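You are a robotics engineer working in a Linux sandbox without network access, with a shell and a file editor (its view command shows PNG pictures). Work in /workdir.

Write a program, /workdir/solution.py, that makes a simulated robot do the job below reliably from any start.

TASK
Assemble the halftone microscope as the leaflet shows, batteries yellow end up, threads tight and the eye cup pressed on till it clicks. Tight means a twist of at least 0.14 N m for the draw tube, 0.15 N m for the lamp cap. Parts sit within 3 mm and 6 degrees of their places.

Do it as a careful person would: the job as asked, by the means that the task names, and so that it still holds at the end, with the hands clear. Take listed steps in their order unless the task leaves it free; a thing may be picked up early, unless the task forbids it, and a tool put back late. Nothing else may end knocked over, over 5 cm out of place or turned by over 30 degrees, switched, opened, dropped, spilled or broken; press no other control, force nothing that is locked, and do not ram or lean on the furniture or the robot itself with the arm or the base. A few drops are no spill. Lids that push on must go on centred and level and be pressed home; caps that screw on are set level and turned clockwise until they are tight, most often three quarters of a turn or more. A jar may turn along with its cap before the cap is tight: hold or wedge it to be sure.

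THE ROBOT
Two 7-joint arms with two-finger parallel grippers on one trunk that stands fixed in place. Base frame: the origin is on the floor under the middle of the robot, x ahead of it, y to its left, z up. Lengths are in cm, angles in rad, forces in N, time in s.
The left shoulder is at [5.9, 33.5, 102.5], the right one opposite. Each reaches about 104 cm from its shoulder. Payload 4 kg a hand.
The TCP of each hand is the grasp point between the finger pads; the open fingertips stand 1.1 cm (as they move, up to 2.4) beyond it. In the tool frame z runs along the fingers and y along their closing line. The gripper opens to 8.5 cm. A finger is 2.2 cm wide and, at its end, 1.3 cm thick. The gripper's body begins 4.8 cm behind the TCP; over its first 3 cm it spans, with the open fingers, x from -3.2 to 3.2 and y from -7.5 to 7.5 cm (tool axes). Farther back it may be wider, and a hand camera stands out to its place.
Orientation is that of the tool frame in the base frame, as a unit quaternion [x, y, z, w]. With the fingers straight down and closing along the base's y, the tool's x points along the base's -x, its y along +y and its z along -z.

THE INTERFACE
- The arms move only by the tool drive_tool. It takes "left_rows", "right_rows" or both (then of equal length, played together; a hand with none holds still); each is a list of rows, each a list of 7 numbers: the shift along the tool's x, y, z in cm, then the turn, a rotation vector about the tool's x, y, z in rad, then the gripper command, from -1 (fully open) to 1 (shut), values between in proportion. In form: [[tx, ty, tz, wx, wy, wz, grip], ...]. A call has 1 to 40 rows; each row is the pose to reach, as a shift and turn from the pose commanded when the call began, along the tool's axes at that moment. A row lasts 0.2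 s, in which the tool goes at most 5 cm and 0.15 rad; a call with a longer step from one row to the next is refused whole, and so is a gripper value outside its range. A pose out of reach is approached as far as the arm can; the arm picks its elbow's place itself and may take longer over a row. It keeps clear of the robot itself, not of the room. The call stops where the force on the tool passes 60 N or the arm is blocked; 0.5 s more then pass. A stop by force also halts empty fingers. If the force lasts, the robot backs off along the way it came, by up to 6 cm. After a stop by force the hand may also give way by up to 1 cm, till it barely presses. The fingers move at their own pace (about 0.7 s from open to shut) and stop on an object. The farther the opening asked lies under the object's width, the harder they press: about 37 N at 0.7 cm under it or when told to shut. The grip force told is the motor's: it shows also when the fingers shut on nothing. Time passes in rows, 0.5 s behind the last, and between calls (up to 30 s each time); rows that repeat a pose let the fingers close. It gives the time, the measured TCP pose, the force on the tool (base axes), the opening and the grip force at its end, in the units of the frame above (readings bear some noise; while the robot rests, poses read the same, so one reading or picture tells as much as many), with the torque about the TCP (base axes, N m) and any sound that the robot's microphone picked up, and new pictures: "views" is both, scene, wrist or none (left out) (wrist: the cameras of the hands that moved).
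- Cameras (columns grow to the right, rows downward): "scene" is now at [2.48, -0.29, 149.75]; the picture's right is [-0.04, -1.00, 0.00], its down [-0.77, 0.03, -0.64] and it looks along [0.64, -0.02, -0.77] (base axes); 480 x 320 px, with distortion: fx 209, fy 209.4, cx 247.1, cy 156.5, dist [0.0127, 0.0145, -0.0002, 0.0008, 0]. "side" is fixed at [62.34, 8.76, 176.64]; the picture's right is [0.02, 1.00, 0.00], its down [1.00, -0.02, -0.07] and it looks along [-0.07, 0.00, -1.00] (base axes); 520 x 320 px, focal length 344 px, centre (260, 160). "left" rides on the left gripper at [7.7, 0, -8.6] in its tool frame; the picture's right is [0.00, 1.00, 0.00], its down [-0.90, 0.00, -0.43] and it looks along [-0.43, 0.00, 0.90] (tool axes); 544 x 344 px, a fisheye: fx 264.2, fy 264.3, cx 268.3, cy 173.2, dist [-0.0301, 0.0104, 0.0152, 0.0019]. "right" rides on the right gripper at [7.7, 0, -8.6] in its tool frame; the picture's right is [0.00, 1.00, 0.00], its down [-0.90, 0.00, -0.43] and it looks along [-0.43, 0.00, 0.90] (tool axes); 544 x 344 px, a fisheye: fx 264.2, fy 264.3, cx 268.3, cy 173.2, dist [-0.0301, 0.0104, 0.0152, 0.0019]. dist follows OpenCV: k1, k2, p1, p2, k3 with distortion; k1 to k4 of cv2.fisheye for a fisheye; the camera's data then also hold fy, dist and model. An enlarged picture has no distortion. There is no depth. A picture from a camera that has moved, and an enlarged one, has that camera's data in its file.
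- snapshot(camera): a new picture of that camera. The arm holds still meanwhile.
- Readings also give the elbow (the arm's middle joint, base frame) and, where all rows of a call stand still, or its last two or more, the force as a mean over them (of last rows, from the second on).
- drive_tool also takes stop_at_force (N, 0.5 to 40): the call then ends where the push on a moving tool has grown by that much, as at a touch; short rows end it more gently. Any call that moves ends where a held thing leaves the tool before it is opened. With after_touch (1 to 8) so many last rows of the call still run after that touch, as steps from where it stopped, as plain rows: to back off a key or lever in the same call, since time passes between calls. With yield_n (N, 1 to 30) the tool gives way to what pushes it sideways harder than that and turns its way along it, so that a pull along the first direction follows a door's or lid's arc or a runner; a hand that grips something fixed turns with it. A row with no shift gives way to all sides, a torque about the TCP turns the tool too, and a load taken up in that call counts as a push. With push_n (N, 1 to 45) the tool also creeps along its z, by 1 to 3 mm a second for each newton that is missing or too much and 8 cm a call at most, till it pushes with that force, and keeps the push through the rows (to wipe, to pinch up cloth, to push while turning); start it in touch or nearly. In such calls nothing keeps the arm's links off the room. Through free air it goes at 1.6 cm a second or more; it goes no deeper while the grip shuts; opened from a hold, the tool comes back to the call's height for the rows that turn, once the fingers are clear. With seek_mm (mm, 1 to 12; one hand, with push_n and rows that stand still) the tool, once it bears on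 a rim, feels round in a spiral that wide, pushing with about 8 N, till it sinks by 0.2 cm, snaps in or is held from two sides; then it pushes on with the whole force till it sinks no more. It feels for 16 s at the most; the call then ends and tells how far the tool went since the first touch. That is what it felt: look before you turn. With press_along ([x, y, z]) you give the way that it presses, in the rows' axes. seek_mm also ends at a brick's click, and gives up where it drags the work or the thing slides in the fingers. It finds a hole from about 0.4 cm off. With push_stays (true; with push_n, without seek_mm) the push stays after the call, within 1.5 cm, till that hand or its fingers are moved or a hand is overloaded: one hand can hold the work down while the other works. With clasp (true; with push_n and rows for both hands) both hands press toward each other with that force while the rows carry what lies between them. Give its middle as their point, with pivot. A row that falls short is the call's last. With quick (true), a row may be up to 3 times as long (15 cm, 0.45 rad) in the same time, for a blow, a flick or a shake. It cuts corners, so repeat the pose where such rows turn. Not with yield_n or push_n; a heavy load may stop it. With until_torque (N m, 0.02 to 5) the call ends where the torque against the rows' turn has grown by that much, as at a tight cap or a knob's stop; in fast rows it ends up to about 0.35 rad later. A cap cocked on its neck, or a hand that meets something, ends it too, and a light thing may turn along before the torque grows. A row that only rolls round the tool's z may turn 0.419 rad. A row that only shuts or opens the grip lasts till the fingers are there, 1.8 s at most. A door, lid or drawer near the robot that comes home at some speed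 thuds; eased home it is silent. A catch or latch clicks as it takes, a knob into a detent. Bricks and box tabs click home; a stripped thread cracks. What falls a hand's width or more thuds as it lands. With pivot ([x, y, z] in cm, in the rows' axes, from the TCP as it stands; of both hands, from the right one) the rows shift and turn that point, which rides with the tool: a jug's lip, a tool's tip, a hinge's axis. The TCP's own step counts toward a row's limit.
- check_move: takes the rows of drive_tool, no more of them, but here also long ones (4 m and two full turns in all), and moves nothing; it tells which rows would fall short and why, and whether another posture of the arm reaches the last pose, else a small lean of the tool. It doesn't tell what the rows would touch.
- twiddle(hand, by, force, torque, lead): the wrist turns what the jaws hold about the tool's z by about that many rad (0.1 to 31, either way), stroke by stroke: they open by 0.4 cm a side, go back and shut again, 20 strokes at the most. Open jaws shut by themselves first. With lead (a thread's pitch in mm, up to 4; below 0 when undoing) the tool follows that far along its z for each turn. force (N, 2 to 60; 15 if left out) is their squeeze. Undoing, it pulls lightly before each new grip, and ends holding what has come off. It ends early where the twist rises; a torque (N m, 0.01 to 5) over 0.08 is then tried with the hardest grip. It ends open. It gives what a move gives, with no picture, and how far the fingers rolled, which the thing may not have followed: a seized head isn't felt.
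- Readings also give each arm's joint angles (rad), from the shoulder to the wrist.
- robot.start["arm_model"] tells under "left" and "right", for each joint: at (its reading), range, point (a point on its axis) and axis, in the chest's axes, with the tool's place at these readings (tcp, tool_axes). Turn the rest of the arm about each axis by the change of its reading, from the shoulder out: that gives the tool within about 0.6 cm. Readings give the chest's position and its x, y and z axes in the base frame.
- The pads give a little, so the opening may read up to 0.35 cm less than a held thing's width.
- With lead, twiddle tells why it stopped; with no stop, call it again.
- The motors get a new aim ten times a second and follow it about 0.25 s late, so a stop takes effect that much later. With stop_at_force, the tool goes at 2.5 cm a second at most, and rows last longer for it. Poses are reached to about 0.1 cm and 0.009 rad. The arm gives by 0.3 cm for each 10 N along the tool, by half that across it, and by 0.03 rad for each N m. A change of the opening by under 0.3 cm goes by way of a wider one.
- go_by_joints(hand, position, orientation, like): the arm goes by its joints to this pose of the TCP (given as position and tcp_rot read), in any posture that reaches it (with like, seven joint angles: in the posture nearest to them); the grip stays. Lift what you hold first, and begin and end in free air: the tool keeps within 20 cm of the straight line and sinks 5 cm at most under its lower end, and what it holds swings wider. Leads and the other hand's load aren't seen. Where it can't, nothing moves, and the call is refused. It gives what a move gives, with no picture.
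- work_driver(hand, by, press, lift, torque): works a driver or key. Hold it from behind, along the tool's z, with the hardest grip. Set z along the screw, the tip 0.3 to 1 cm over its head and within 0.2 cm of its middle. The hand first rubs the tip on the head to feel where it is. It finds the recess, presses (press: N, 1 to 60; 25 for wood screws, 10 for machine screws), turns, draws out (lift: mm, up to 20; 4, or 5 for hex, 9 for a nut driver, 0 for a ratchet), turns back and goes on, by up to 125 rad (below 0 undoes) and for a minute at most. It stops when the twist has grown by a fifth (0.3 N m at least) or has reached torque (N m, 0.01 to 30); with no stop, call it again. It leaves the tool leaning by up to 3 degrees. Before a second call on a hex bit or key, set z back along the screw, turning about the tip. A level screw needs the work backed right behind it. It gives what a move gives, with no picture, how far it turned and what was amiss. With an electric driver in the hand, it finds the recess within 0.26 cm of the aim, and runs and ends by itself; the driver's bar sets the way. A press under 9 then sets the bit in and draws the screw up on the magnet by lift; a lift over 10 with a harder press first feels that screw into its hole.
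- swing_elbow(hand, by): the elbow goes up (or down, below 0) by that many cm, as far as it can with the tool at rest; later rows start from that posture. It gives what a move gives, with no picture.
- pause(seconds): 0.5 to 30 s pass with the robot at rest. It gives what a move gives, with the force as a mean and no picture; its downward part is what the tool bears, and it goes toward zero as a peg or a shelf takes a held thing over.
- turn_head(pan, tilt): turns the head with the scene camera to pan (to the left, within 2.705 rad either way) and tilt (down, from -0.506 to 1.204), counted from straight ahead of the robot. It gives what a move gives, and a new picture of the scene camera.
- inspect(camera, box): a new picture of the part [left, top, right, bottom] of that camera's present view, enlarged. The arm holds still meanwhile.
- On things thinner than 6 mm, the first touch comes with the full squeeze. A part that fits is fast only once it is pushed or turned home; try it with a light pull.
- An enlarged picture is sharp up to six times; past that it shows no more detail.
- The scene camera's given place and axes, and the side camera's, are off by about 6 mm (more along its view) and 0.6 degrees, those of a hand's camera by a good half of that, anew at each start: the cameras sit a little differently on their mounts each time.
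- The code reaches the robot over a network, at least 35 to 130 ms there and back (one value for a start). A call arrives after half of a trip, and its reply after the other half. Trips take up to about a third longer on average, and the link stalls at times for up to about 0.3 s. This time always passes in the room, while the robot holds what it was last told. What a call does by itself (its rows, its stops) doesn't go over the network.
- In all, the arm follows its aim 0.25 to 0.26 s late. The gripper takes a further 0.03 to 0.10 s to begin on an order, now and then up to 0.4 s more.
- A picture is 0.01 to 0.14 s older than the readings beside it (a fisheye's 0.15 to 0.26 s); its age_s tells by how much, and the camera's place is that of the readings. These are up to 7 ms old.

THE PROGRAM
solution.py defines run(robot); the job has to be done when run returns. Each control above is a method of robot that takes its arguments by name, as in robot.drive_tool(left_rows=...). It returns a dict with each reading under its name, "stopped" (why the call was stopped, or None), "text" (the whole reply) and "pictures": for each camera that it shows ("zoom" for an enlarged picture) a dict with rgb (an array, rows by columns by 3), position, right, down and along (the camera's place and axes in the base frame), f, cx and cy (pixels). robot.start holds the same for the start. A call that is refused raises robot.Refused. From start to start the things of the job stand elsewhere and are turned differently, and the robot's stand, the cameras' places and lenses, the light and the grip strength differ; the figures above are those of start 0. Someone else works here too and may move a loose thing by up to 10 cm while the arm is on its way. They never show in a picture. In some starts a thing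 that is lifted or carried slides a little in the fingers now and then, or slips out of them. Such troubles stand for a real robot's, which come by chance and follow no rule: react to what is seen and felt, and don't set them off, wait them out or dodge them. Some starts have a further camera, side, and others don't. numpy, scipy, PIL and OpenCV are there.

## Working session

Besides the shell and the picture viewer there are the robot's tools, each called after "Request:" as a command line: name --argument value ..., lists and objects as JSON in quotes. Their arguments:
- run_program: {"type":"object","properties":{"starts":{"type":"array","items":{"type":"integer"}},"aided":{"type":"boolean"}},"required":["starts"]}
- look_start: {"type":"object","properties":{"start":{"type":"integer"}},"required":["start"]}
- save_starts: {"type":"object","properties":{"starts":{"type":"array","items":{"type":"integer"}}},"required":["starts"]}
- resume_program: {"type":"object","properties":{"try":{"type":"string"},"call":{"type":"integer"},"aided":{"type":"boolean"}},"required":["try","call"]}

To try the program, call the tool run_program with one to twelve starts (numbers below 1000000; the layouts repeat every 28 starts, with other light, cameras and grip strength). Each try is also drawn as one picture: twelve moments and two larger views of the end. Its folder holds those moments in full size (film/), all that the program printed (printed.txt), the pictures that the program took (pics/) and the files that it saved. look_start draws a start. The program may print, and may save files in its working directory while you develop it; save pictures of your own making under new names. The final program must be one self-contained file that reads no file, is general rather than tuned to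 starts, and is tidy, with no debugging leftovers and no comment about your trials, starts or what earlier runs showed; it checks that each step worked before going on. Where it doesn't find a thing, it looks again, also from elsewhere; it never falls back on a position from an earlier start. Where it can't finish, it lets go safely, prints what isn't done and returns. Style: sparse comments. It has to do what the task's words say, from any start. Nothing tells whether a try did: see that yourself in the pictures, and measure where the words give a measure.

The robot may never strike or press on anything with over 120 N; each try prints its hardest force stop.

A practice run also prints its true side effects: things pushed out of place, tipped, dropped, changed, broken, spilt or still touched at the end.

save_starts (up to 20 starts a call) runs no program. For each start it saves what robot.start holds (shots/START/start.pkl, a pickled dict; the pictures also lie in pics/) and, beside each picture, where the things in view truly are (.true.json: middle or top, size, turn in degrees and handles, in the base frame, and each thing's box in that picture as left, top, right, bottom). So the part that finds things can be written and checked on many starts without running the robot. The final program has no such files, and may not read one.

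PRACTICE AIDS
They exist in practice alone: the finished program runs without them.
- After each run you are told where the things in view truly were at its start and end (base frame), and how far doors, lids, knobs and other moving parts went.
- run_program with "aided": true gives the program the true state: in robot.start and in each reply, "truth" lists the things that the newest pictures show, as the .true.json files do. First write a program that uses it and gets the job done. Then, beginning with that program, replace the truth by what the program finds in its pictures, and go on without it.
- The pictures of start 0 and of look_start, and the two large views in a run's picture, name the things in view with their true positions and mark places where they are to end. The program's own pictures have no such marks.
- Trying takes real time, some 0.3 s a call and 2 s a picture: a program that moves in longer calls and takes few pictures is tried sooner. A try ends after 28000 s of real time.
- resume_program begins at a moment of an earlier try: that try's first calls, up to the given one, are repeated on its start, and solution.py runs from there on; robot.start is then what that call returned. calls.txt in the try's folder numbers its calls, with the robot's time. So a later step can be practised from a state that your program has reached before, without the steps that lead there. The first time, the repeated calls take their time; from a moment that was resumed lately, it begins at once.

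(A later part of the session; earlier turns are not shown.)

```bash
cd /workdir && cat src/00_head.py src/10_shapes.py src/20_view.py
```

```text
"""Assembles the halftone microscope. Lengths in cm, angles in rad, forces in N."""
from dataclasses import dataclass, field
from functools import cache
from itertools import product

import cv2
import numpy as np
from scipy import fft
from scipy.optimize import least_squares, linear_sum_assignment
from scipy.spatial.transform import Rotation

UP = np.array([0.0, 0.0, 1.0])


class Trouble(Exception):
    """A step went wrong in a way that another try may mend."""


def unit(v):
    return v / np.linalg.norm(v, axis=-1, keepdims=True)


def turn(rotvec):
    return Rotation.from_rotvec(rotvec).as_matrix()


def rotvec(matrix):
    return Rotation.from_matrix(matrix).as_rotvec()


def heading(angle):
    return np.stack([np.cos(angle), np.sin(angle), np.zeros_like(angle)], axis=-1)


def angle_between(a, b):
    return float(np.arctan2(np.linalg.norm(np.cross(a, b)), a @ b))


def swing(a, b):
    """The shortest rotation that takes direction a to direction b."""
    hinge = np.cross(a, b)
    if np.linalg.norm(hinge) < 1e-9:
        hinge = np.cross(a, [0.6, 0.8, 0.0])
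    return turn(unit(hinge) * angle_between(a, b))


@dataclass
class Pose:
    p: np.ndarray
    R: np.ndarray = field(default_factory=lambda: np.eye(3))

    @property
    def axis(self):
        return self.R[:, 2]

    def __mul__(self, other):
        return Pose(self.p + self.R @ other.p, self.R @ other.R)

    def inverse(self):
        return Pose(-self.R.T @ self.p, self.R.T)

    def to_base(self, points):
        return points @ self.R.T + self.p

    def to_own(self, points):
        return (points - self.p) @ self.R

    def shifted(self, by):
        return Pose(self.p + by, self.R)

    def toward(self, other, share):
        return Pose(self.p + share * (other.p - self.p), self.R @ turn(share * rotvec(self.R.T @ other.R)))


# ---------------------------------------------------------------- shapes

class Solid:
    """A shape in its own frame, with the origin at its middle."""

    def edges(self, eye):
        """Points and tangents of the edges that show from the eye."""
        points, tangents = self.all_edges(eye)
        keep = ~self.hides(points, eye)
        return points[keep], tangents[keep]

    def patches(self, eye):
        """Points of the painted faces that show from the eye, and the area that each takes up there, by paint."""
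        points, normals, paints = self.skin
        areas = (normals * unit(eye - points)).sum(axis=1)
        keep = areas > 0.1 * np.linalg.norm(normals, axis=1)
        keep[keep] = ~self.hides(points[keep], eye)
        return {paint: (points[keep & (paints == paint)], areas[keep & (paints == paint)])
                for paint in np.unique(paints[keep]) if paint}


def joined(groups):
    return [np.concatenate(column) for column in zip(*groups)]


def circle(radius, step):
    return heading(np.linspace(0, 2 * np.pi, int(2 * np.pi * radius / step) + 1, endpoint=False))


class Lathed(Solid):
    """A solid of revolution about z. Corners are (radius, height, paint of the face that follows)."""

    GRID = 50

    def __init__(self, *corners):
        self.outline = np.array([c[:2] for c in corners], float)
        self.radius, self.height = self.outline.max(axis=0)
        self.outline[:, 1] -= self.height / 2
        self.size = float(np.hypot(2 * self.radius, self.height))
        self.step, self.paints = self.radius / 12, {c[2] for c in corners if len(c) > 2}
        cells = self.cells(*self.outline.T)
        section = cv2.fillPoly(np.zeros(cells.max(axis=0)[::-1] + 3, np.uint8), [cells], 1)
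        self.section = cv2.erode(section, np.ones((3, 3), np.uint8)) > 0
        self.radii = (section * np.arange(section.shape[1])).max(axis=1) / self.GRID
        rims, skin, self.walls = [], [], []
        for corner, a, b in zip(corners, self.outline, np.roll(self.outline, -1, axis=0)):
            if a[0] > 0:
                out = circle(a[0], self.step)
                rims.append((a[0] * out + a[1] * UP, np.cross(UP, out)))
            if a[0] == b[0] and b[1] > a[1] + 0.25:
                self.walls.append((a[0], np.arange(a[1] + self.step / 2, b[1], self.step)[:, None] * UP))
            count = int(np.linalg.norm(b - a) / (2 * self.step)) + 1
            for r, z in a + (np.arange(count)[:, None] + 0.5) / count * (b - a):
                out = circle(r, 2 * self.step)
                normals = ((b - a)[1] * out - (b - a)[0] * UP) * 2 * np.pi * r / len(out) / count
                skin.append((r * out + z * UP, normals, np.full(len(out), (*corner, "")[2])))
        self.rims, self.skin = joined(rims), joined(skin)

    def cells(self, r, z):
        return np.rint(np.stack([r, z + self.height / 2 + 0.04], axis=-1) * self.GRID).astype(np.int32)

    def edges(self, eye):
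        spin, edges, _ = self.aspect(eye)
        return [vectors @ spin.T for vectors in edges]

    def patches(self, eye):
        spin, _, patches = self.aspect(eye)
        return {paint: (points @ spin.T, areas) for paint, (points, areas) in patches.items()}

    def aspect(self, eye):
        """The shape looks the same all round, so what shows is worked out once for each tilt and distance."""
        tilt, distance = np.arctan2(np.hypot(*eye[:2]), eye[2]), np.linalg.norm(eye)
        return turn(np.arctan2(eye[1], eye[0]) * UP), *self.showing(round(tilt * 25) / 25, round(np.log(distance) * 5) / 5)

    @cache
    def showing(self, tilt, log_distance):
        eye = np.exp(log_distance) * np.array([np.sin(tilt), 0, np.cos(tilt)])
        return super().edges(eye), super().patches(eye)

    def all_edges(self, eye):
        edges, away = [self.rims], np.hypot(*eye[:2])
        for (r, along), side in product(self.walls, (-1, 1)):
            if away > r + 1:
                limb = heading(np.arctan2(eye[1], eye[0]) + side * np.arccos(r / away))
                edges.append((r * limb + along, np.tile(UP, (len(along), 1))))
        return joined(edges)

    def hides(self, points, eye):
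        sight = unit(eye - points)
        start = np.maximum(-(points * sight).sum(axis=1) - self.size / 2, 0)
        ray = points[:, None] + (start[:, None] + np.r_[0.04:0.6:0.06, 0.6:self.size:0.18])[..., None] * sight[:, None]
        cells = np.clip(self.cells(np.hypot(ray[..., 0], ray[..., 1]), ray[..., 2]),
                        0, np.array(self.section.shape[::-1]) - 1)
        return self.section[cells[..., 1], cells[..., 0]].any(axis=1)

    def distance(self, points):
        """To the cylinder that holds the shape."""
        return box_distance(np.c_[np.hypot(points[:, 0], points[:, 1]), points[:, 2]], [self.radius, self.height / 2])

    def width_at(self, heights):
        return 2 * self.radii[self.cells(0 * heights, heights)[:, 1]]

    def depth(self, axis):
        """How far the lowest point lies under the middle when the shape's axis points that way."""
        return float((self.outline[:, 0] * np.hypot(*axis[:2]) - self.outline[:, 1] * axis[2]).max())


def box_distance(points, half):
    beyond = np.array([np.abs(points[..., k]) - extent for k, extent in enumerate(half)])
    return np.linalg.norm(np.maximum(beyond, 0), axis=0) + np.minimum(beyond.max(axis=0), 0)


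def box_points(low, high, step):
    """Points on a box's faces, and for each how many faces it is on."""
    lines = [np.linspace(a, b, int((b - a) / step) + 2) for a, b in zip(low, high)]
    points = np.stack(np.meshgrid(*lines), axis=-1).reshape(-1, 3)
    outer = (points == low) | (points == high)
    return points[outer.any(axis=1)], outer[outer.any(axis=1)]


class Block(Solid):
    def __init__(self, size, paint):
        self.half = np.array(size) / 2
        points, outer = box_points(-self.half, self.half, 0.3)
        on_edge = outer.sum(axis=1) == 2
        self.lines = points[on_edge], 1.0 * ~outer[on_edge]
        points, outer = box_points(-self.half, self.half, 0.7)
        on_face = outer.sum(axis=1) == 1
        self.skin = points[on_face], 0.5 * (np.sign(points) * outer)[on_face], np.full(on_face.sum(), paint)

    def all_edges(self, eye):
        return self.lines

    def hides(self, points, eye):
        sight = eye - points + 1e-9
        a, b = ((side * (self.half - 0.02) - points) / sight for side in (-1, 1))
        return np.maximum(np.minimum(a, b).max(axis=1), 0) < np.maximum(a, b).min(axis=1)

    def distance(self, points):
        return box_distance(points, self.half)


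class Body(Solid):
    """Upright shapes fixed together, each at its offset. The origin is under the middle, on the table."""

    def __init__(self, size, *members):
        self.size, self.members = size, [(shape, np.array(at, float)) for shape, at in members]
        self.skin = joined((shape.skin[0] + at, *shape.skin[1:]) for shape, at in self.members)

    def with_parts(self, members):
        return Body(self.size, *self.members, *members)

    def all_edges(self, eye):
        edges = [(shape.edges(eye - at), at) for shape, at in self.members]
        return joined((points + at, tangents) for (points, tangents), at in edges)

    def hides(self, points, eye):
        return np.any([shape.hides(points - at, eye - at) for shape, at in self.members], axis=0)

    def distance(self, points):
        return np.min([shape.distance(points - at) for shape, at in self.members], axis=0)


class Fitted(Solid):
    """A shape that sits at an offset in a body, which hides some of it."""

    def __init__(self, shape, body, at):
        self.shape, self.body, self.at = shape, body, at
        self.size, self.skin, self.all_edges = shape.size, shape.skin, shape.edges

    def hides(self, points, eye):
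        return self.shape.hides(points, eye) | self.body.hides(points + self.at, eye + self.at)


def ring(paint, bore):
    return Lathed((bore, 0.1), (bore + 0.1, 0, paint), (1.1, 0), (1.195, 0.1, paint), (1.195, 1.3), (1.1, 1.4, paint),
                  (bore + 0.1, 1.4), (bore, 1.3))


RINGS = LENS, SPACER, SCALE = ring("gold", 0.8), ring("white", 0.85), ring("red", 0.8)
DRAW_TUBE = Lathed((1.7, 0, "black"), (1.9, 0), (1.98, 0.08, "black"), (1.98, 0.98), (2.05, 1.06, "black"), (2.05, 2.1),
                   (1.94, 2.22, "black"), (1.53, 2.22), (1.53, 4.68), (1.44, 4.8, "chrome"), (1.28, 4.8), (1.18, 4.69),
                   (1.18, 1.06), (1.7, 1.06))
EYEPIECE = Lathed((0, 0, "chrome"), (1.04, 0), (1.14, 0.11, "chrome"), (1.14, 2.0), (1.44, 2.0, "black"), (1.44, 3.9), (1.35, 4.0, "black"),
                  (0.7, 4.0, "glass"), (0, 4.0))
EYE_CUP = Lathed((1.47, 0.08), (1.55, 0, "blue"), (1.77, 0), (1.85, 0.08, "blue"), (1.87, 0.74), (1.77, 0.85),
                 (1.91, 1.0), (1.95, 1.2, "blue"), (1.95, 1.9), (1.87, 2.0, "blue"), (1.68, 2.0), (1.61, 1.88, "blue"),
                 (1.61, 1.15, "blue"), (1.03, 1.2), (0.95, 1.1), (0.95, 0.85, "blue"), (1.47, 0.85, "blue"))
BATTERY = Lathed((0, 0, "chrome"), (0.65, 0), (0.71, 0.06, "green"), (0.71, 3.58, "yellow"), (0.71, 4.82), (0.65, 4.9, "chrome"),
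                 (0.26, 4.92), (0.26, 5.0), (0, 5.0))
LAMP_CAP = Lathed((1.2, 0, "black"), (1.44, 0), (1.5, 0.06, "black"), (1.5, 0.95, "black"), (1.52, 1.95),
                  (1.4, 2.1, "black"), (0, 2.1), (0, 1.2, "black"), (1.2, 1.2))
BARREL = Lathed((1.232, 0), (2.0, 0), (2.0, 2.5), (1.9, 2.6), (1.8, 2.6, "black"), (1.8, 5.5), (1.71, 5.6), (1.6, 5.6),
                (1.6, 6.5), (1.5, 6.6), (1.332, 6.6), (1.232, 6.5))
LAMP_TUBE = Lathed((0.752, 0), (1.1, 0), (1.1, 9.8), (1.12, 10.5), (1.015, 10.6), (0.852, 10.6), (0.752, 10.5))

BARREL_X, LAMP_X = -2.8, 4.2
STAND = Body(18, (Block((13.6, 8, 1), "steel"), (0, 0, 0.5)), (BARREL, (BARREL_X, 0, 4.3)), (LAMP_TUBE, (LAMP_X, 0, 6.3)))
BOARD = Body(37, (Block((21, 30, 0.9), "wood"), (0, 0, 0.45)), (Block((5, 27, 2.2), "wood"), (6.5, 0, 2.0)))


# ---------------------------------------------------------------- pictures

CAMERA = Pose(np.array([7.66, 0.0, -8.605]), turn([0, -0.4435, 0]) @ turn(UP * np.pi / 2))


@dataclass
class Lens:
    """What has been learnt about a hand camera: errors of its mount and its told place, and the tablecloth's tone."""
    mount: Pose = field(default_factory=lambda: Pose(np.zeros(3)))
    offset: np.ndarray = field(default_factory=lambda: np.zeros(3))
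    cloth: np.ndarray = field(default_factory=lambda: np.array([0.086, 0.068, 4.53]))
    play: float = 0.35

    @property
    def known(self):
        return self.play < 0.15


class View:
    """An enlarged picture, which is a plain pinhole view."""

    def __init__(self, picture, lens):
        self.rgb, self.lens = picture["rgb"], lens
        axes = np.array([picture["right"], picture["down"], picture["along"]], float).T
        self.told = Pose(np.array(picture["position"], float), Rotation.from_matrix(axes).as_matrix())
        self.f, self.centre = picture["f"], np.array([picture["cx"], picture["cy"]]) - 0.5

    @property
    def log(self):
        return np.log(np.arange(256, dtype=np.float32) + 10)[self.rgb]

    @property
    def camera(self):
        return self.told.shifted(-self.lens.offset) * self.lens.mount

    @property
    def tool(self):
        return self.told.shifted(-self.lens.offset) * CAMERA.inverse()

    def project(self, points):
        local = self.camera.to_own(points)
        return self.f * local[..., :2] / np.maximum(local[..., 2:], 0.1) + self.centre

    def inside(self, pixels, margin=2):
        return ((pixels > margin) & (pixels < np.array(self.rgb.shape[1::-1]) - 1 - margin)).all(axis=-1)

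    def shows(self, points, margin=2):
        """Whether the points lie in the picture and clear of the open fingers."""
        ahead = self.tool.to_own(points) - CAMERA.p
        return self.inside(self.project(points), margin) & (ahead[..., 0] > -0.66 * ahead[..., 2])

    def scale(self, point):
        return self.f / self.camera.to_own(point)[2]

    def outline(self, shape, pose):
        """The shape's edges here: points in the base frame, their pixels and the normals there."""
        points, tangents = shape.edges(pose.to_own(self.camera.p))
        points, ahead = pose.to_base(points), pose.to_base(points + 1e-3 * tangents)
        pixels = self.project(points)
        return points, pixels, unit(self.project(ahead) - pixels + 1e-12)[:, ::-1] * [1, -1]

    def nearest_edges(self, pixels, normals, reach):
        """How far along each normal the picture has an edge, and how clear that edge is."""
        blur = max(0.8, reach / 5)
        low = np.maximum(pixels.min(axis=0) - 3 * reach - 4, 0).astype(int)
        high = (pixels.max(axis=0) + 3 * reach + 4).astype(int)
        image = cv2.GaussianBlur(self.rgb[low[1]:high[1], low[0]:high[0]] + np.float32(10), (0, 0), blur)
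        offsets = np.linspace(-1.2 * reach, 1.2 * reach, 25)
        line = pixels[:, None] - low + offsets[:, None] * normals[:, None]

        def slope(step):
            ahead, behind = (sample(image, line + s * step[:, None]) for s in (blur, -blur))
            return np.linalg.norm(ahead - behind, axis=-1)

        across = slope(normals)
        middle = across[:, 1:-1]
        peaks = (middle >= across[:, 2:]) & (middle > across[:, :-2])
        clear = np.maximum(across - slope(normals[:, ::-1] * [1, -1]), 0) / (sample(image, line).mean(axis=-1) + 10)
        clear = clear[:, 1:-1]
        clear = peaks * clear ** 2 / (clear ** 2 + 0.07 ** 2)
        best = np.argmax(clear * np.exp(-(offsets[1:-1] / reach) ** 2), axis=1)
        rows = np.arange(len(best))
        a, b, c = (across[rows, best + k] for k in range(3))
        found = offsets[best + 1] + (offsets[1] - offsets[0]) * 0.5 * (a - c) / np.minimum(a - 2 * b + c, -1e-6)
        return np.clip(found, -2 * reach, 2 * reach), clear[rows, best]


def sample(image, pixels):
    pixels = pixels.astype(np.float32)
    return cv2.remap(image, pixels[..., 0], pixels[..., 1], cv2.INTER_LINEAR, borderMode=cv2.BORDER_REPLICATE)


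FREE = np.array([1, 1, 1, 0.3, 0.3, 0.3])
LEVEL = np.array([1, 1, 1, 1e-5, 1e-5, 0.3])
SLIDING = np.array([1, 1, 1e-3, 1e-5, 1e-5, 0.3])
MOUNT_SLACK = np.repeat([0.3, 0.006], 3)


def edge_equations(view, shape, pose, reach, free_mount):
    """Linear equations, in cm, for a shift and turn of the pose and of the camera's mount, with their weights."""
    points, pixels, normals = view.outline(shape, pose)
    points, pixels, normals = (values[view.inside(pixels)] for values in (points, pixels, normals))
    if not len(points):
        return np.zeros((0, 12)), *np.zeros((3, 0))
    scale = view.scale(points.mean(axis=0))
    found, clear = view.nearest_edges(pixels, normals, max(reach * scale, 2.0))
    local = view.camera.to_own(points)
    slope = np.c_[normals, -(normals * local[:, :2]).sum(axis=1) / local[:, 2]] * view.f / local[:, 2:] / scale
    in_base = slope @ view.camera.R.T
    terms = np.c_[in_base, np.cross(points - pose.p, in_base), -np.c_[slope, np.cross(local, slope)] * free_mount]
    return terms, found / scale, clear, clear * np.exp(-(found / max(0.04 * scale, 1)) ** 2)


def refine(views, shape, pose, slack=FREE, reaches=(0.25, 0.2, 0.14, 0.1, 0.07, 0.05, 0.05), lens=None, axes=np.eye(3)):
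    """Draws the pose onto the pictures' edges, and with it the mount of the lens, if one is given.

    The slack counts along and about the axes. Gives the pose and the share of its edges that were met."""
    frames = np.kron(np.eye(4), axes)
    stiffness = frames @ np.diag(np.r_[slack, MOUNT_SLACK] ** -2.0) @ frames.T
    moved = np.zeros(12)
    for reach in reaches:
        terms, found, clear, met = joined(edge_equations(view, shape, pose, reach, view.lens is lens) for view in views)
        step = np.zeros(12)
        for _ in range(4):
            weight = clear / (1 + ((found - terms @ step) / (0.3 * reach)) ** 2) / 0.1 ** 2
            step = np.linalg.solve(terms.T @ (terms * weight[:, None]) + stiffness,
                                   terms.T @ (weight * found) - stiffness @ moved)
        moved += step
        pose = Pose(pose.p + step[:3], turn(step[3:6]) @ pose.R)
        if lens:
            lens.mount = lens.mount * Pose(step[6:9], turn(step[9:]))
    return pose, met.sum() / max(len(met), 1)
```

```bash
cd /workdir && cat src/25_match.py src/27_room.py
```

```text
# Middle and spread of each paint's tone (log of red/green, blue/green and green), counted from the tablecloth's.
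PAINTS = {
    "cloth": ((0, 0, 0), (0.035, 0.04, 0.5)),
    "wood": ((0.09, -0.39, 0.65), (0.1, 0.16, 0.55)),
    "steel": ((-0.16, 0.02, 0.2), (0.04, 0.05, 0.5)),
    "black": ((-0.075, -0.08, -0.3), (0.05, 0.09, 0.7)),
    "chrome": ((-0.075, -0.07, 0.45), (0.055, 0.08, 0.7)),
    "white": ((-0.07, -0.1, 0.9), (0.06, 0.08, 0.45)),
    "glass": ((-0.43, 0.2, 0.2), (0.1, 0.08, 0.5)),
    "gold": ((0.21, -1.05, -0.05), (0.16, 0.38, 0.6)),
    "red": ((1.15, -0.25, -1.1), (0.55, 0.4, 1.2)),
    "green": ((-0.5, -0.52, 0.15), (0.3, 0.22, 0.7)),
    "yellow": ((0.04, -1.0, 0.85), (0.14, 0.33, 0.5)),
    "blue": ((-0.45, 0.42, -0.1), (0.16, 0.14, 0.9)),
}


def tone_of(log):
    return log @ np.array([[1, 0, 0], [-1, -1, 1], [0, 1, 0]], np.float32)


def paint_fit(tone, paint):
    middle, spread = PAINTS[paint]
    return (1 / (1 + (((tone - middle) / spread) ** 2).sum(axis=-1) ** 2)).astype(np.float32)


class Evidence:
    """A small copy of a view round a point: edge directions and paints, to be matched with templates."""

    def __init__(self, view, point, span, density):
        self.view, self.zoom = view, density / view.scale(point)
        self.side = fft.next_fast_len(int(2 * span * density), real=True)
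        self.corner = view.project(point) - (self.side // 2) / self.zoom
        grid = self.corner + np.dstack(np.mgrid[:self.side, :self.side][::-1]) / self.zoom
        log = sample(cv2.GaussianBlur(view.log, (0, 0), max(0.6, 0.5 / self.zoom)), grid)
        self.inside, self.tone = view.inside(grid), tone_of(log) - view.lens.cloth
        dx, dy = (cv2.Sobel(log, cv2.CV_32F, *order, scale=1 / 8) for order in ((1, 0), (0, 1)))
        xx, yy, xy = ((a * b).sum(axis=2) for a, b in ((dx, dx), (dy, dy), (dx, dy)))
        self.spectra = {name: fft.rfft2(cv2.GaussianBlur(edges * self.inside / (xx + yy + 0.04 ** 2), (0, 0), 0.6))
                        for name, edges in (("square", xx - yy), ("slant", 2 * xy))}

    def match(self, layer, offsets, values):
        if layer not in self.spectra:
            self.spectra[layer] = fft.rfft2(paint_fit(self.tone, layer) * self.inside)
        kernel = np.zeros((self.side, self.side), np.float32)
        cells = -np.rint(offsets * self.zoom).astype(int) % self.side
        np.add.at(kernel, (cells[:, 1], cells[:, 0]), np.float32(values))
        return fft.rfft2(kernel) * self.spectra[layer]

    def scores(self, shape, pose):
        """From 0 to 1, the match of the shape, turned as in the pose, with its origin at each pixel."""
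        middle = self.view.project(pose.p)
        _, pixels, normals = self.view.outline(shape, pose)
        nx, ny = normals.T
        edges = (self.match("square", pixels - middle, nx * nx - ny * ny)
                 + self.match("slant", pixels - middle, 2 * nx * ny)) / max(len(pixels), 1)
        patches = shape.patches(pose.to_own(self.view.camera.p))
        weight = sum(areas.sum() ** 0.5 for _, areas in patches.values())
        paints = np.zeros_like(edges)
        for paint, (points, areas) in patches.items():
            paints += self.match(paint, self.view.project(pose.to_base(points)) - middle, areas / areas.sum() ** 0.5 / weight)
        edges, paints = fft.irfft2([edges, paints], (self.side, self.side))
        return np.maximum(edges, 0) * np.sqrt(0.05 + 0.95 * np.maximum(paints, 0))

    def pixels(self, points):
        return ((self.view.project(points) - self.corner) * self.zoom).astype(np.float32)


def disc(radius):
    return cv2.getStructuringElement(cv2.MORPH_ELLIPSE, (2 * radius + 1,) * 2)


def directions(step, tilts):
    """Axes spread evenly over a band of tilts from upright."""
    axes = []
    for tilt in np.linspace(*tilts, int(round((tilts[1] - tilts[0]) / step)) + 1):
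        axes += list(np.sin(tilt) * circle(np.sin(tilt), step) + np.cos(tilt) * UP)
    return axes


def search(views, shape, guesses, reach, rises, detail):
    """For each guess at one spot, the best (score, pose) within reach and at one of the rises over it; best first."""
    density = detail / shape.size
    evidence = [Evidence(view, guesses[0].p, reach + shape.size / 2 + max(rises) + 1, density) for view in views]
    steps = np.arange(-reach, reach + 1e-6, 0.8 / density)
    shifts = np.stack(np.meshgrid(steps, steps, rises), axis=-1).reshape(len(steps), -1, 3)
    found, pixels = [], {}
    for guess in guesses:
        level = round(guess.p[2], 2)
        if level not in pixels:
            pixels[level] = [e.pixels(guess.p + shifts) for e in evidence]
        total = 0
        for e, at in zip(evidence, pixels[level]):
            scores = e.scores(shape, guess)
            leeway = disc(round(e.view.lens.play * density))
            total += sample(0.8 * cv2.dilate(scores, leeway) + 0.2 * scores, at) / len(views)
        best = np.unravel_index(np.argmax(total), total.shape)
        found.append((float(total[best]), guess.shifted(shifts[best])))
    return sorted(found, key=lambda hit: -hit[0])


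def polish(views, shape, pose, slack=FREE):
    """The pose drawn onto the edges, with a score of how well it then fits."""
    pose, met = refine(views, shape, pose, slack)
    return np.cbrt(search(views, shape, [pose], 0, [0.0], 70)[0][0] ** 2 * met), pose


def in_fingers(view, shape, pose):
    """The pose of a held part, which may have slid down or tipped between the pads, and the share of edges met."""
    hinge = view.tool.R[:, 1]
    down = unit(hinge[2] * hinge - UP)
    axes = np.c_[np.cross(hinge, down), hinge, down]
    sliding, tipping = np.array([1e-3, 1e-3, 1, 1e-4, 1e-4, 1e-4]), np.array([1, 1e-3, 1, 1e-4, 0.3, 1e-4])
    slid = max((refine([view], shape, pose.shifted(slide * down), sliding, axes=axes) for slide in np.arange(0, 1.5, 0.2)),
               key=lambda fit: fit[1])
    starts = [Pose(view.tool.p + turn(tip * hinge) @ (pose.p - view.tool.p) + slide * down, turn(tip * hinge) @ pose.R)
              for tip in np.arange(-0.3, 0.31, 0.1) for slide in (0, 0.3, 0.6, 0.9)]
    tipped = max((refine([view], shape, start, tipping, axes=axes) for start in starts), key=lambda fit: fit[1])
    return tipped if tipped[1] > slid[1] + 0.12 else slid


def calibrate(views, shape, pose, marks, slack):
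    """Learns a camera's mount from views of one thing from many sides; gives the thing's pose and the edges met.

    The marks are round members of the thing, each with its offset."""
    lens, seen = views[0].lens, []
    for view, (mark, at) in product(views, marks):
        place = pose * Pose(at)
        evidence = Evidence(view, place.p, 8, 14)
        middle = evidence.side // 2
        scores = evidence.scores(mark, place)[middle - 16:middle + 17, middle - 16:middle + 17]
        seen.append(view.project(place.p) + (np.array(cv2.minMaxLoc(scores)[3]) - 16) / evidence.zoom)

    def adjusted(x):
        lens.mount = Pose(x[:3], turn(x[3:6]))
        return Pose(pose.p + x[6:9], turn(x[9] * UP) @ pose.R)

    def misses(x):
        thing = adjusted(x)
        pixels = [view.project(thing.to_base(at)) for view, (_, at) in product(views, marks)]
        return np.r_[(np.array(pixels) - seen).ravel() / 2, x / np.r_[MOUNT_SLACK, 0.6, 0.6, min(slack[2], 0.3), 0.05]]

    return refine(views, shape, adjusted(least_squares(misses, np.zeros(10), loss="soft_l1").x), slack, lens=lens)


class Chart:
    """Survey pictures laid onto a level plane: for each cell, how well it fits each paint."""

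    STEP, CORNER, CELLS = 0.25, np.array([36.0, -64.0]), (272, 512)

    def __init__(self, views, height):
        cells = np.dstack(np.mgrid[:self.CELLS[0], :self.CELLS[1]])
        self.points = np.dstack([self.CORNER + self.STEP * cells, np.full(self.CELLS, height)])
        self.views, self.shown = views, np.array([view.shows(self.points) for view in views])
        self.tones = np.array([sample(cv2.GaussianBlur(tone_of(view.log), (0, 0), 1.0), view.project(self.points))
                               for view in views])

    def learn_cloth(self):
        for view in self.views:
            own = np.array([other.lens is view.lens for other in self.views])
            tones = self.tones[own][self.shown[own]][::37]
            for _ in range(4):
                view.lens.cloth = np.average(tones, axis=0, weights=paint_fit(tones - view.lens.cloth, "cloth") ** 2)

    def fit(self, *paints):
        """The mean over the views of the best fit among the paints."""
        total = np.zeros(self.CELLS, np.float32)
        for view, shown, tones in zip(self.views, self.shown, self.tones):
            total[shown] += np.max([paint_fit(tones[shown] - view.lens.cloth, paint) for paint in paints], axis=0)
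        return total / np.maximum(self.shown.sum(axis=0), 1).astype(np.float32)

    def detail(self):
        """High where edges run in all directions, as they do round a small part."""
        total = np.zeros((*self.CELLS, 3), np.float32)
        for shown, tones in zip(self.shown, self.tones):
            dx, dy = (cv2.Sobel(tones, cv2.CV_32F, *order, scale=1 / 8) for order in ((1, 0), (0, 1)))
            moments = np.dstack([(a * b).sum(axis=2) for a, b in ((dx, dx), (dy, dy), (dx, dy))])
            total += shown[..., None] * moments / (moments[..., :1] + moments[..., 1:2] + 0.05 ** 2)
        xx, yy, xy = cv2.split(self.blurred(total / np.maximum(self.shown.sum(axis=0), 1)[..., None], 1.2))
        return (xx + yy) / 2 - np.hypot((xx - yy) / 2, xy)

    def blurred(self, image, cm):
        return cv2.GaussianBlur(image, (0, 0), cm / self.STEP)

    def rectangle(self, inner, outer, size, yaws):
        """The score and pose of the rectangle that has the most of one fit inside and of the other round it."""
        half = int((np.hypot(*size) / 2 + 2) / self.STEP)
        offsets = np.dstack([*np.mgrid[-half:half + 1, -half:half + 1], np.zeros((2 * half + 1,) * 2)]) * self.STEP
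        found = []
        for yaw in yaws:
            away = box_distance((offsets @ turn(yaw * UP))[..., :2], np.array(size) / 2)
            total = sum(cv2.filter2D(image, -1, zone / np.float32(zone.sum()), borderType=cv2.BORDER_CONSTANT)
                        for image, zone in ((inner, away < 0), (outer, (away > 0) & (away < 1.5))))
            found.append((total.max(), Pose(self.points[np.unravel_index(total.argmax(), total.shape)], turn(yaw * UP))))
        return max(found, key=lambda hit: hit[0])

    def hull(self, image):
        """The convex hull of the large patches of a fit."""
        patches = cv2.morphologyEx(np.uint8(self.blurred(image, 0.5) > 0.5), cv2.MORPH_OPEN, disc(10))
        if not patches.any():
            raise Trouble("the table is not in view")
        return cv2.fillConvexPoly(patches, cv2.convexHull(cv2.findNonZero(patches)), 1)

    def peaks(self, image, count, apart, least):
        """The highest cells, each that far from the others."""
        image, cells = image.copy(), []
        while len(cells) < count and image.max() > least:
            cells.append(np.unravel_index(image.argmax(), image.shape))
            cv2.circle(image, (int(cells[-1][1]), int(cells[-1][0])), int(apart / self.STEP), 0, -1)
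        return cells

    def at(self, image, points):
        cells = np.rint((points[..., :2] - self.CORNER) / self.STEP).astype(int)
        return image[tuple(np.clip(cells, 0, np.array(self.CELLS) - 1).T)]


# ---------------------------------------------------------------- the table and what is on it

TABLE_HEIGHT = 74.0
LEAFLET = Block((20, 46, 29), "white")
LIKELY, SURE = 0.22, 0.37


@dataclass(eq=False)
class Part:
    """Heights count from the table: the mouth that takes the part, and the part's middle once it is home.

    The fingers reach down the part by hold. A part is fast once the hand has felt its joint being made."""
    name: str
    shape: Lathed
    column: float
    mouth: float
    seat: float
    hold: float
    joint: str = "slide"
    pose: Pose = None
    disturbed: bool = False
    fast: bool = False

    @property
    def home(self):
        return np.array([self.column, 0, self.seat])

    @property
    def sunk(self):
        """How far the top lies under the mouth once the part is home."""
        return self.mouth - self.seat - self.shape.height / 2


def leaflet_steps():
    return [Part("objective lens", LENS, BARREL_X, 7.6, 4.3, 0.7),
            Part("spacer ring", SPACER, BARREL_X, 7.6, 5.7, 0.7),
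            Part("scale ring", SCALE, BARREL_X, 7.6, 7.1, 0.7),
            Part("draw tube", DRAW_TUBE, BARREL_X, 7.6, 9.2, 2.2, "thread"),
            Part("eyepiece", EYEPIECE, BARREL_X, 11.6, 11.7, 1.7),
            Part("eye cup", EYE_CUP, BARREL_X, 13.7, 13.9, 1.1, "click"),
            Part("first battery", BATTERY, LAMP_X, 11.6, 4.3, 1.5),
            Part("second battery", BATTERY, LAMP_X, 11.6, 9.3, 1.5),
            Part("lamp cap", LAMP_CAP, LAMP_X, 11.6, 11.8, 1.1, "thread")]


@dataclass
class Sighting:
    score: float
    pose: Pose
    shape: Lathed


def apart(a, b):
    """The distance in plan."""
    return np.linalg.norm((a - b)[..., :2], axis=-1)


def attitudes(shape, step):
    """The ways that a shape's axis may point. Of a ring's like ends, the one toward the hands counts as its top."""
    return [axis for axis in directions(step, (0, np.pi)) if shape not in RINGS or axis @ [-0.3, 0, 1] > 0]


def nearest_views(views, point, count=3):
    shown = [view for view in views if view.shows(point + np.outer([0, 4], UP), margin=20).all()]
    return sorted(shown, key=lambda view: np.linalg.norm(view.camera.p - point))[:count]


class Room:
    def __init__(self):
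        self.table, self.parts, self.sightings = TABLE_HEIGHT, leaflet_steps(), []
        self.loose, self.stand_shape = list(self.parts), STAND
        self.stand = self.board = self.leaflet = self.chart = self.inland = None

    def set_done(self, part, done):
        self.loose = [other for other in self.parts if (not done if other is part else other in self.loose)]
        self.stand_shape = STAND.with_parts((other.shape, other.home) for other in self.parts if other not in self.loose)

    def on_column(self, part, height):
        return self.stand.to_base(np.array([part.column, 0, height]))

    def on_table(self, point, rise=0.0):
        return np.r_[point[:2], self.table + rise]

    def resting(self, shape, point, axes):
        return [Pose(self.on_table(point, shape.depth(axis)), swing(UP, axis)) for axis in axes]

    def fixtures(self):
        return [(shape, pose * Pose(at)) for body, pose in ((BOARD, self.board), (self.stand_shape, self.stand)) if pose
                for shape, at in body.members]

    def obstacles(self, spot=None):
        """Shapes and poses of all that is on the table, but for the round thing whose middle is at the spot."""
        things = self.fixtures() + [(part.shape, part.pose) for part in self.loose] + [(LEAFLET, self.leaflet)]
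        return [(shape, pose) for shape, pose in things
                if pose and (spot is None or isinstance(shape, Block) or np.linalg.norm(pose.p - spot) > 0.5)]

    def distance(self, points, obstacles):
        return np.min([points[:, 2] - self.table, *(shape.distance(pose.to_own(points)) for shape, pose in obstacles)], axis=0)

    def screened(self, point, eye, obstacles):
        return self.distance(point + np.arange(1.5, 20)[:, None] * unit(eye - point), obstacles).min() < 0.5

    def map_out(self, views):
        """Finds the table's edge, the leaflet, the board and the stand in the pictures of a survey."""
        chart = self.chart = Chart(views, self.table + 1.2)
        chart.learn_cloth()
        cloth, ground = chart.fit("cloth"), chart.fit("cloth", "wood")
        table = chart.hull(cloth)
        self.inland = cv2.distanceTransform(table, cv2.DIST_L2, 5) * chart.STEP
        white = chart.fit("white") * table
        broad = white * np.minimum(chart.blurred(white, 4) / 0.35, 1)
        score, pose = chart.rectangle(broad, (table - white) * chart.shown.any(axis=0), (2, 42), np.arange(-0.6, 0.6, 0.02))
        if score > 1.1:
            foot = Pose(self.on_table(pose.to_base(np.array([-1.0, 0, 0]))), pose.R @ turn([0, 0.35, 0]))
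            self.leaflet = foot * Pose(LEAFLET.half * [1, 0, 1])
        self.board = self.find_body(BOARD, chart.fit("wood"), cloth)
        if not (stand := self.find_body(self.stand_shape, chart.fit("steel"), ground)):
            raise Trouble("the stand is not in view")
        self.stand = stand

    def find_body(self, body, inner, outer):
        """The board or the stand, by its base's colour first and then by its edges."""
        _, pose = self.chart.rectangle(inner, outer, 2 * body.members[0][0].half[:2], np.arange(0, np.pi, 0.05))
        pose = Pose(self.on_table(pose.p), pose.R)
        for reach, yaws in ((5, np.arange(0, 2 * np.pi, np.pi / 24)), (1.5, np.arange(-0.09, 0.1, 0.03))):
            if not (views := nearest_views(self.chart.views, pose.p)):
                return None
            guesses = [Pose(pose.p, turn(yaw * UP) @ pose.R) for yaw in yaws]
            score, pose = search(views, body, guesses, reach, [0.0], 90)[0]
        return refine(views, body, pose, SLIDING, (0.6, 0.45, 0.3))[0] if score > 0.25 else None

    def follow_stand(self, views, shape):
        """Brings the stand's pose up to date, if the views show it near its place; tells whether they do."""
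        fits = [refine(views, shape, self.stand, SLIDING)]
        if fits[0][1] < 0.45:
            guesses = [Pose(self.stand.p, turn(yaw * UP) @ self.stand.R) for yaw in np.arange(-0.15, 0.16, 0.03)]
            fits.append(refine(views, shape, search(views, shape, guesses, 2.0, [0.0], 180)[0][1], SLIDING))
        pose, met = max(fits, key=lambda fit: fit[1])
        if met > 0.3:
            self.stand = pose
        return met > 0.3

    def floors(self, spot, within=2.5):
        """Heights over the table at which a part near this spot may rest."""
        return np.array([0.0] + [pose.p[2] + shape.half[2] - self.table for shape, pose in self.fixtures()
                                 if isinstance(shape, Block) and box_distance(pose.to_own(spot)[:2], shape.half[:2]) < within])

    def rises(self, spot, step):
        return np.add.outer(self.floors(spot), np.arange(-0.2, 0.21, step)).ravel()

    def open_ground(self, chart):
        """Where on the table a loose part may be: not at the leaflet or on any large print."""
        other = np.uint8((chart.fit("cloth", "wood", "steel") < 0.4) & (self.inland > 0))
        large = cv2.morphologyEx(other, cv2.MORPH_OPEN, np.ones((31, 31), np.uint8))
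        region = (self.inland > 1) & (cv2.dilate(large, disc(3)) == 0)
        if self.leaflet:
            region &= LEAFLET.distance(self.leaflet.to_own(chart.points)) > 0
        return region

    def find_parts(self):
        """Matches the loose parts with the likely spots of the survey."""
        chart, fixtures = Chart(self.chart.views, self.table + 1.8), self.fixtures()
        columns = [(shape, pose) for shape, pose in fixtures if isinstance(shape, Lathed)]
        region = self.open_ground(chart) & np.all([apart(chart.points, pose.p) > shape.radius for shape, pose in columns], axis=0)
        cells = chart.peaks(chart.detail() * region, 40, 3.2, 0.03)
        axes = directions(0.3, (0, 0.6)) + directions(0.25, (np.pi / 2, np.pi / 2)) + [-UP]
        self.sightings = []
        for shape in self.loose_shapes():
            promise = chart.blurred(chart.fit(*shape.paints - {"chrome"}), 1.2)
            for cell in sorted(cells, key=lambda cell: -promise[cell])[:16 if "black" in shape.paints else 7]:
                point = chart.points[cell]
                if views := nearest_views([view for view in chart.views if not self.screened(point, view.camera.p, columns)], point):
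                    score, pose = search(views, shape, self.resting(shape, point, axes), 3.0, self.rises(point, 0.2), 36)[0]
                    if chart.at(self.inland, pose.p) > 0.5 and self.distance(pose.p[None] + UP, columns)[0] > 0.6 * shape.radius:
                        self.sightings.append(Sighting(score, pose, shape))
        self.assign()

    def loose_shapes(self):
        return list(dict.fromkeys(part.shape for part in self.loose))

    def assign(self):
        """Shares the things sighted out among the loose parts. Sightings at one place are of one thing."""
        things = []
        for sighting in sorted(self.sightings, key=lambda sighting: -sighting.score):
            for best, fits in things:
                if apart(sighting.pose.p, best.pose.p) < max(best.shape.radius + 0.6 * sighting.shape.radius, 2.3):
                    fits.setdefault(sighting.shape, sighting)
                    break
            else:
                things.append((sighting, {sighting.shape: sighting}))
        gains = np.array([[max(fits[part.shape].score - LIKELY, 0) if part.shape in fits else 0 for _, fits in things]
                          for part in self.loose])
        for part in self.loose:
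            part.pose = None
        for k, j in zip(*linear_sum_assignment(gains, maximize=True)):
            if gains[k, j]:
                self.loose[k].pose = things[j][1][self.loose[k].shape].pose

    def forget(self, spot, shape=None):
        """Drops the sightings at the spot, or just those of one shape; gives the best score among them."""
        gone = [s for s in self.sightings if apart(s.pose.p, spot) < 2.3 and shape in (None, s.shape)]
        self.sightings = [s for s in self.sightings if not any(s is other for other in gone)]
        return max((s.score for s in gone), default=0)

    def confirm(self, shape, pose):
        self.forget(pose.p)
        self.sightings.append(Sighting(1.0, pose, shape))

    def identify(self, views, shape, spot):
        """What close views show at the spot: this shape or one that looks like it."""
        found = []
        for other in self.loose_shapes():
            if other is shape or "black" in other.paints & shape.paints:
                guesses = self.resting(other, spot, attitudes(other, 0.25))
                found += [Sighting(*hit, other) for hit in search(views, other, guesses, 2.0, self.rises(spot, 0.1), 48)]
        found = sorted(found, key=lambda sighting: -sighting.score)[:6]
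        return max((Sighting(*polish(views, s.shape, s.pose), s.shape) for s in found), key=lambda sighting: sighting.score)

    def at_rest(self, views, shape, pose):
        """The pose made exact, with the knowledge that a part which is all but upright stands flat on a floor."""
        pose, _ = refine(views, shape, pose)
        floors = self.table + self.floors(pose.p, shape.radius) + shape.height / 2
        level = floors[np.argmin(abs(floors - pose.p[2]))]
        if abs(pose.axis[2]) < np.cos(0.14) or abs(level - pose.p[2]) > 0.4:
            return pose
        return refine(views, shape, Pose(np.r_[pose.p[:2], level], swing(UP, np.sign(pose.axis[2]) * UP)), SLIDING)[0]

    def at_column(self, views, part):
        """The part's pose if the views show it in or on its mouth, else None."""
        shape, found = part.shape, []
        for at in part.home + np.outer(np.arange(0, part.sunk + shape.height, 0.4), UP):
            if part.sunk < 3 or at[2] + shape.height / 2 > part.mouth + 0.6:
                found.append(polish(views, Fitted(shape, self.stand_shape, at), self.stand * Pose(at)))
        perched = [Pose(self.on_column(part, part.mouth + shape.depth(axis)), swing(UP, axis)) for axis in attitudes(shape, 0.2)]
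        for _, pose in search(views, shape, perched, 1.0, np.arange(-1.3, 0.3, 0.1), 48)[:5]:
            found.append(polish(views, shape, pose))
        score, pose = max(found, key=lambda hit: hit[0])
        return pose if score > (0.5 if part.sunk > 0 else 0.36) else None

    def is_home(self, part):
        """Judges by the pose last seen. A part deep in its tube may be out of sight; the parts over it vouch for it."""
        if not part.pose:
            return part.fast and part.sunk > 0
        off = part.pose.p - self.on_column(part, part.seat)
        if part.sunk > 0:
            return off[2] < part.sunk + 0.4 and np.hypot(*off[:2]) < 0.4
        return np.linalg.norm(off) < 0.22 and angle_between(part.pose.axis, UP) < 0.08 and (part.fast or part.joint == "slide")

    def free_spots(self, radius, origin, giver, taker):
        """Level, roomy places for a part that comes from the origin, by those two shoulders' arms; the best first."""
        chart = self.chart
        points, room = chart.points.reshape(-1, 3), np.full(self.inland.size, 8.0)
        for shape, pose in self.obstacles(origin):
            if shape is BOARD.members[0][0]:
                room[abs(box_distance(pose.to_own(points)[:, :2], shape.half[:2])) < radius + 2] = 0
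            else:
                room = np.minimum(room, shape.distance(pose.to_own(points + 0.4 * UP)))
        room = room.reshape(chart.CELLS) * (chart.blurred(chart.fit("cloth", "wood"), 1.5) > 0.35)
        usable = (room > radius + 1.5) & (self.inland > 6) & (abs(apart(chart.points, taker) - 55) < 11)
        effort = 0.12 * apart(chart.points, origin) + 0.6 * np.maximum(apart(chart.points, giver) - 68, 0)
        merit = usable * (100 + room + 0.5 * np.minimum(self.inland, 14) - effort)
        spots = [chart.points[cell] for cell in chart.peaks(merit, 10, 4, 0)]
        return [self.on_table(spot, self.floors(spot, 0).max()) for spot in spots]
```

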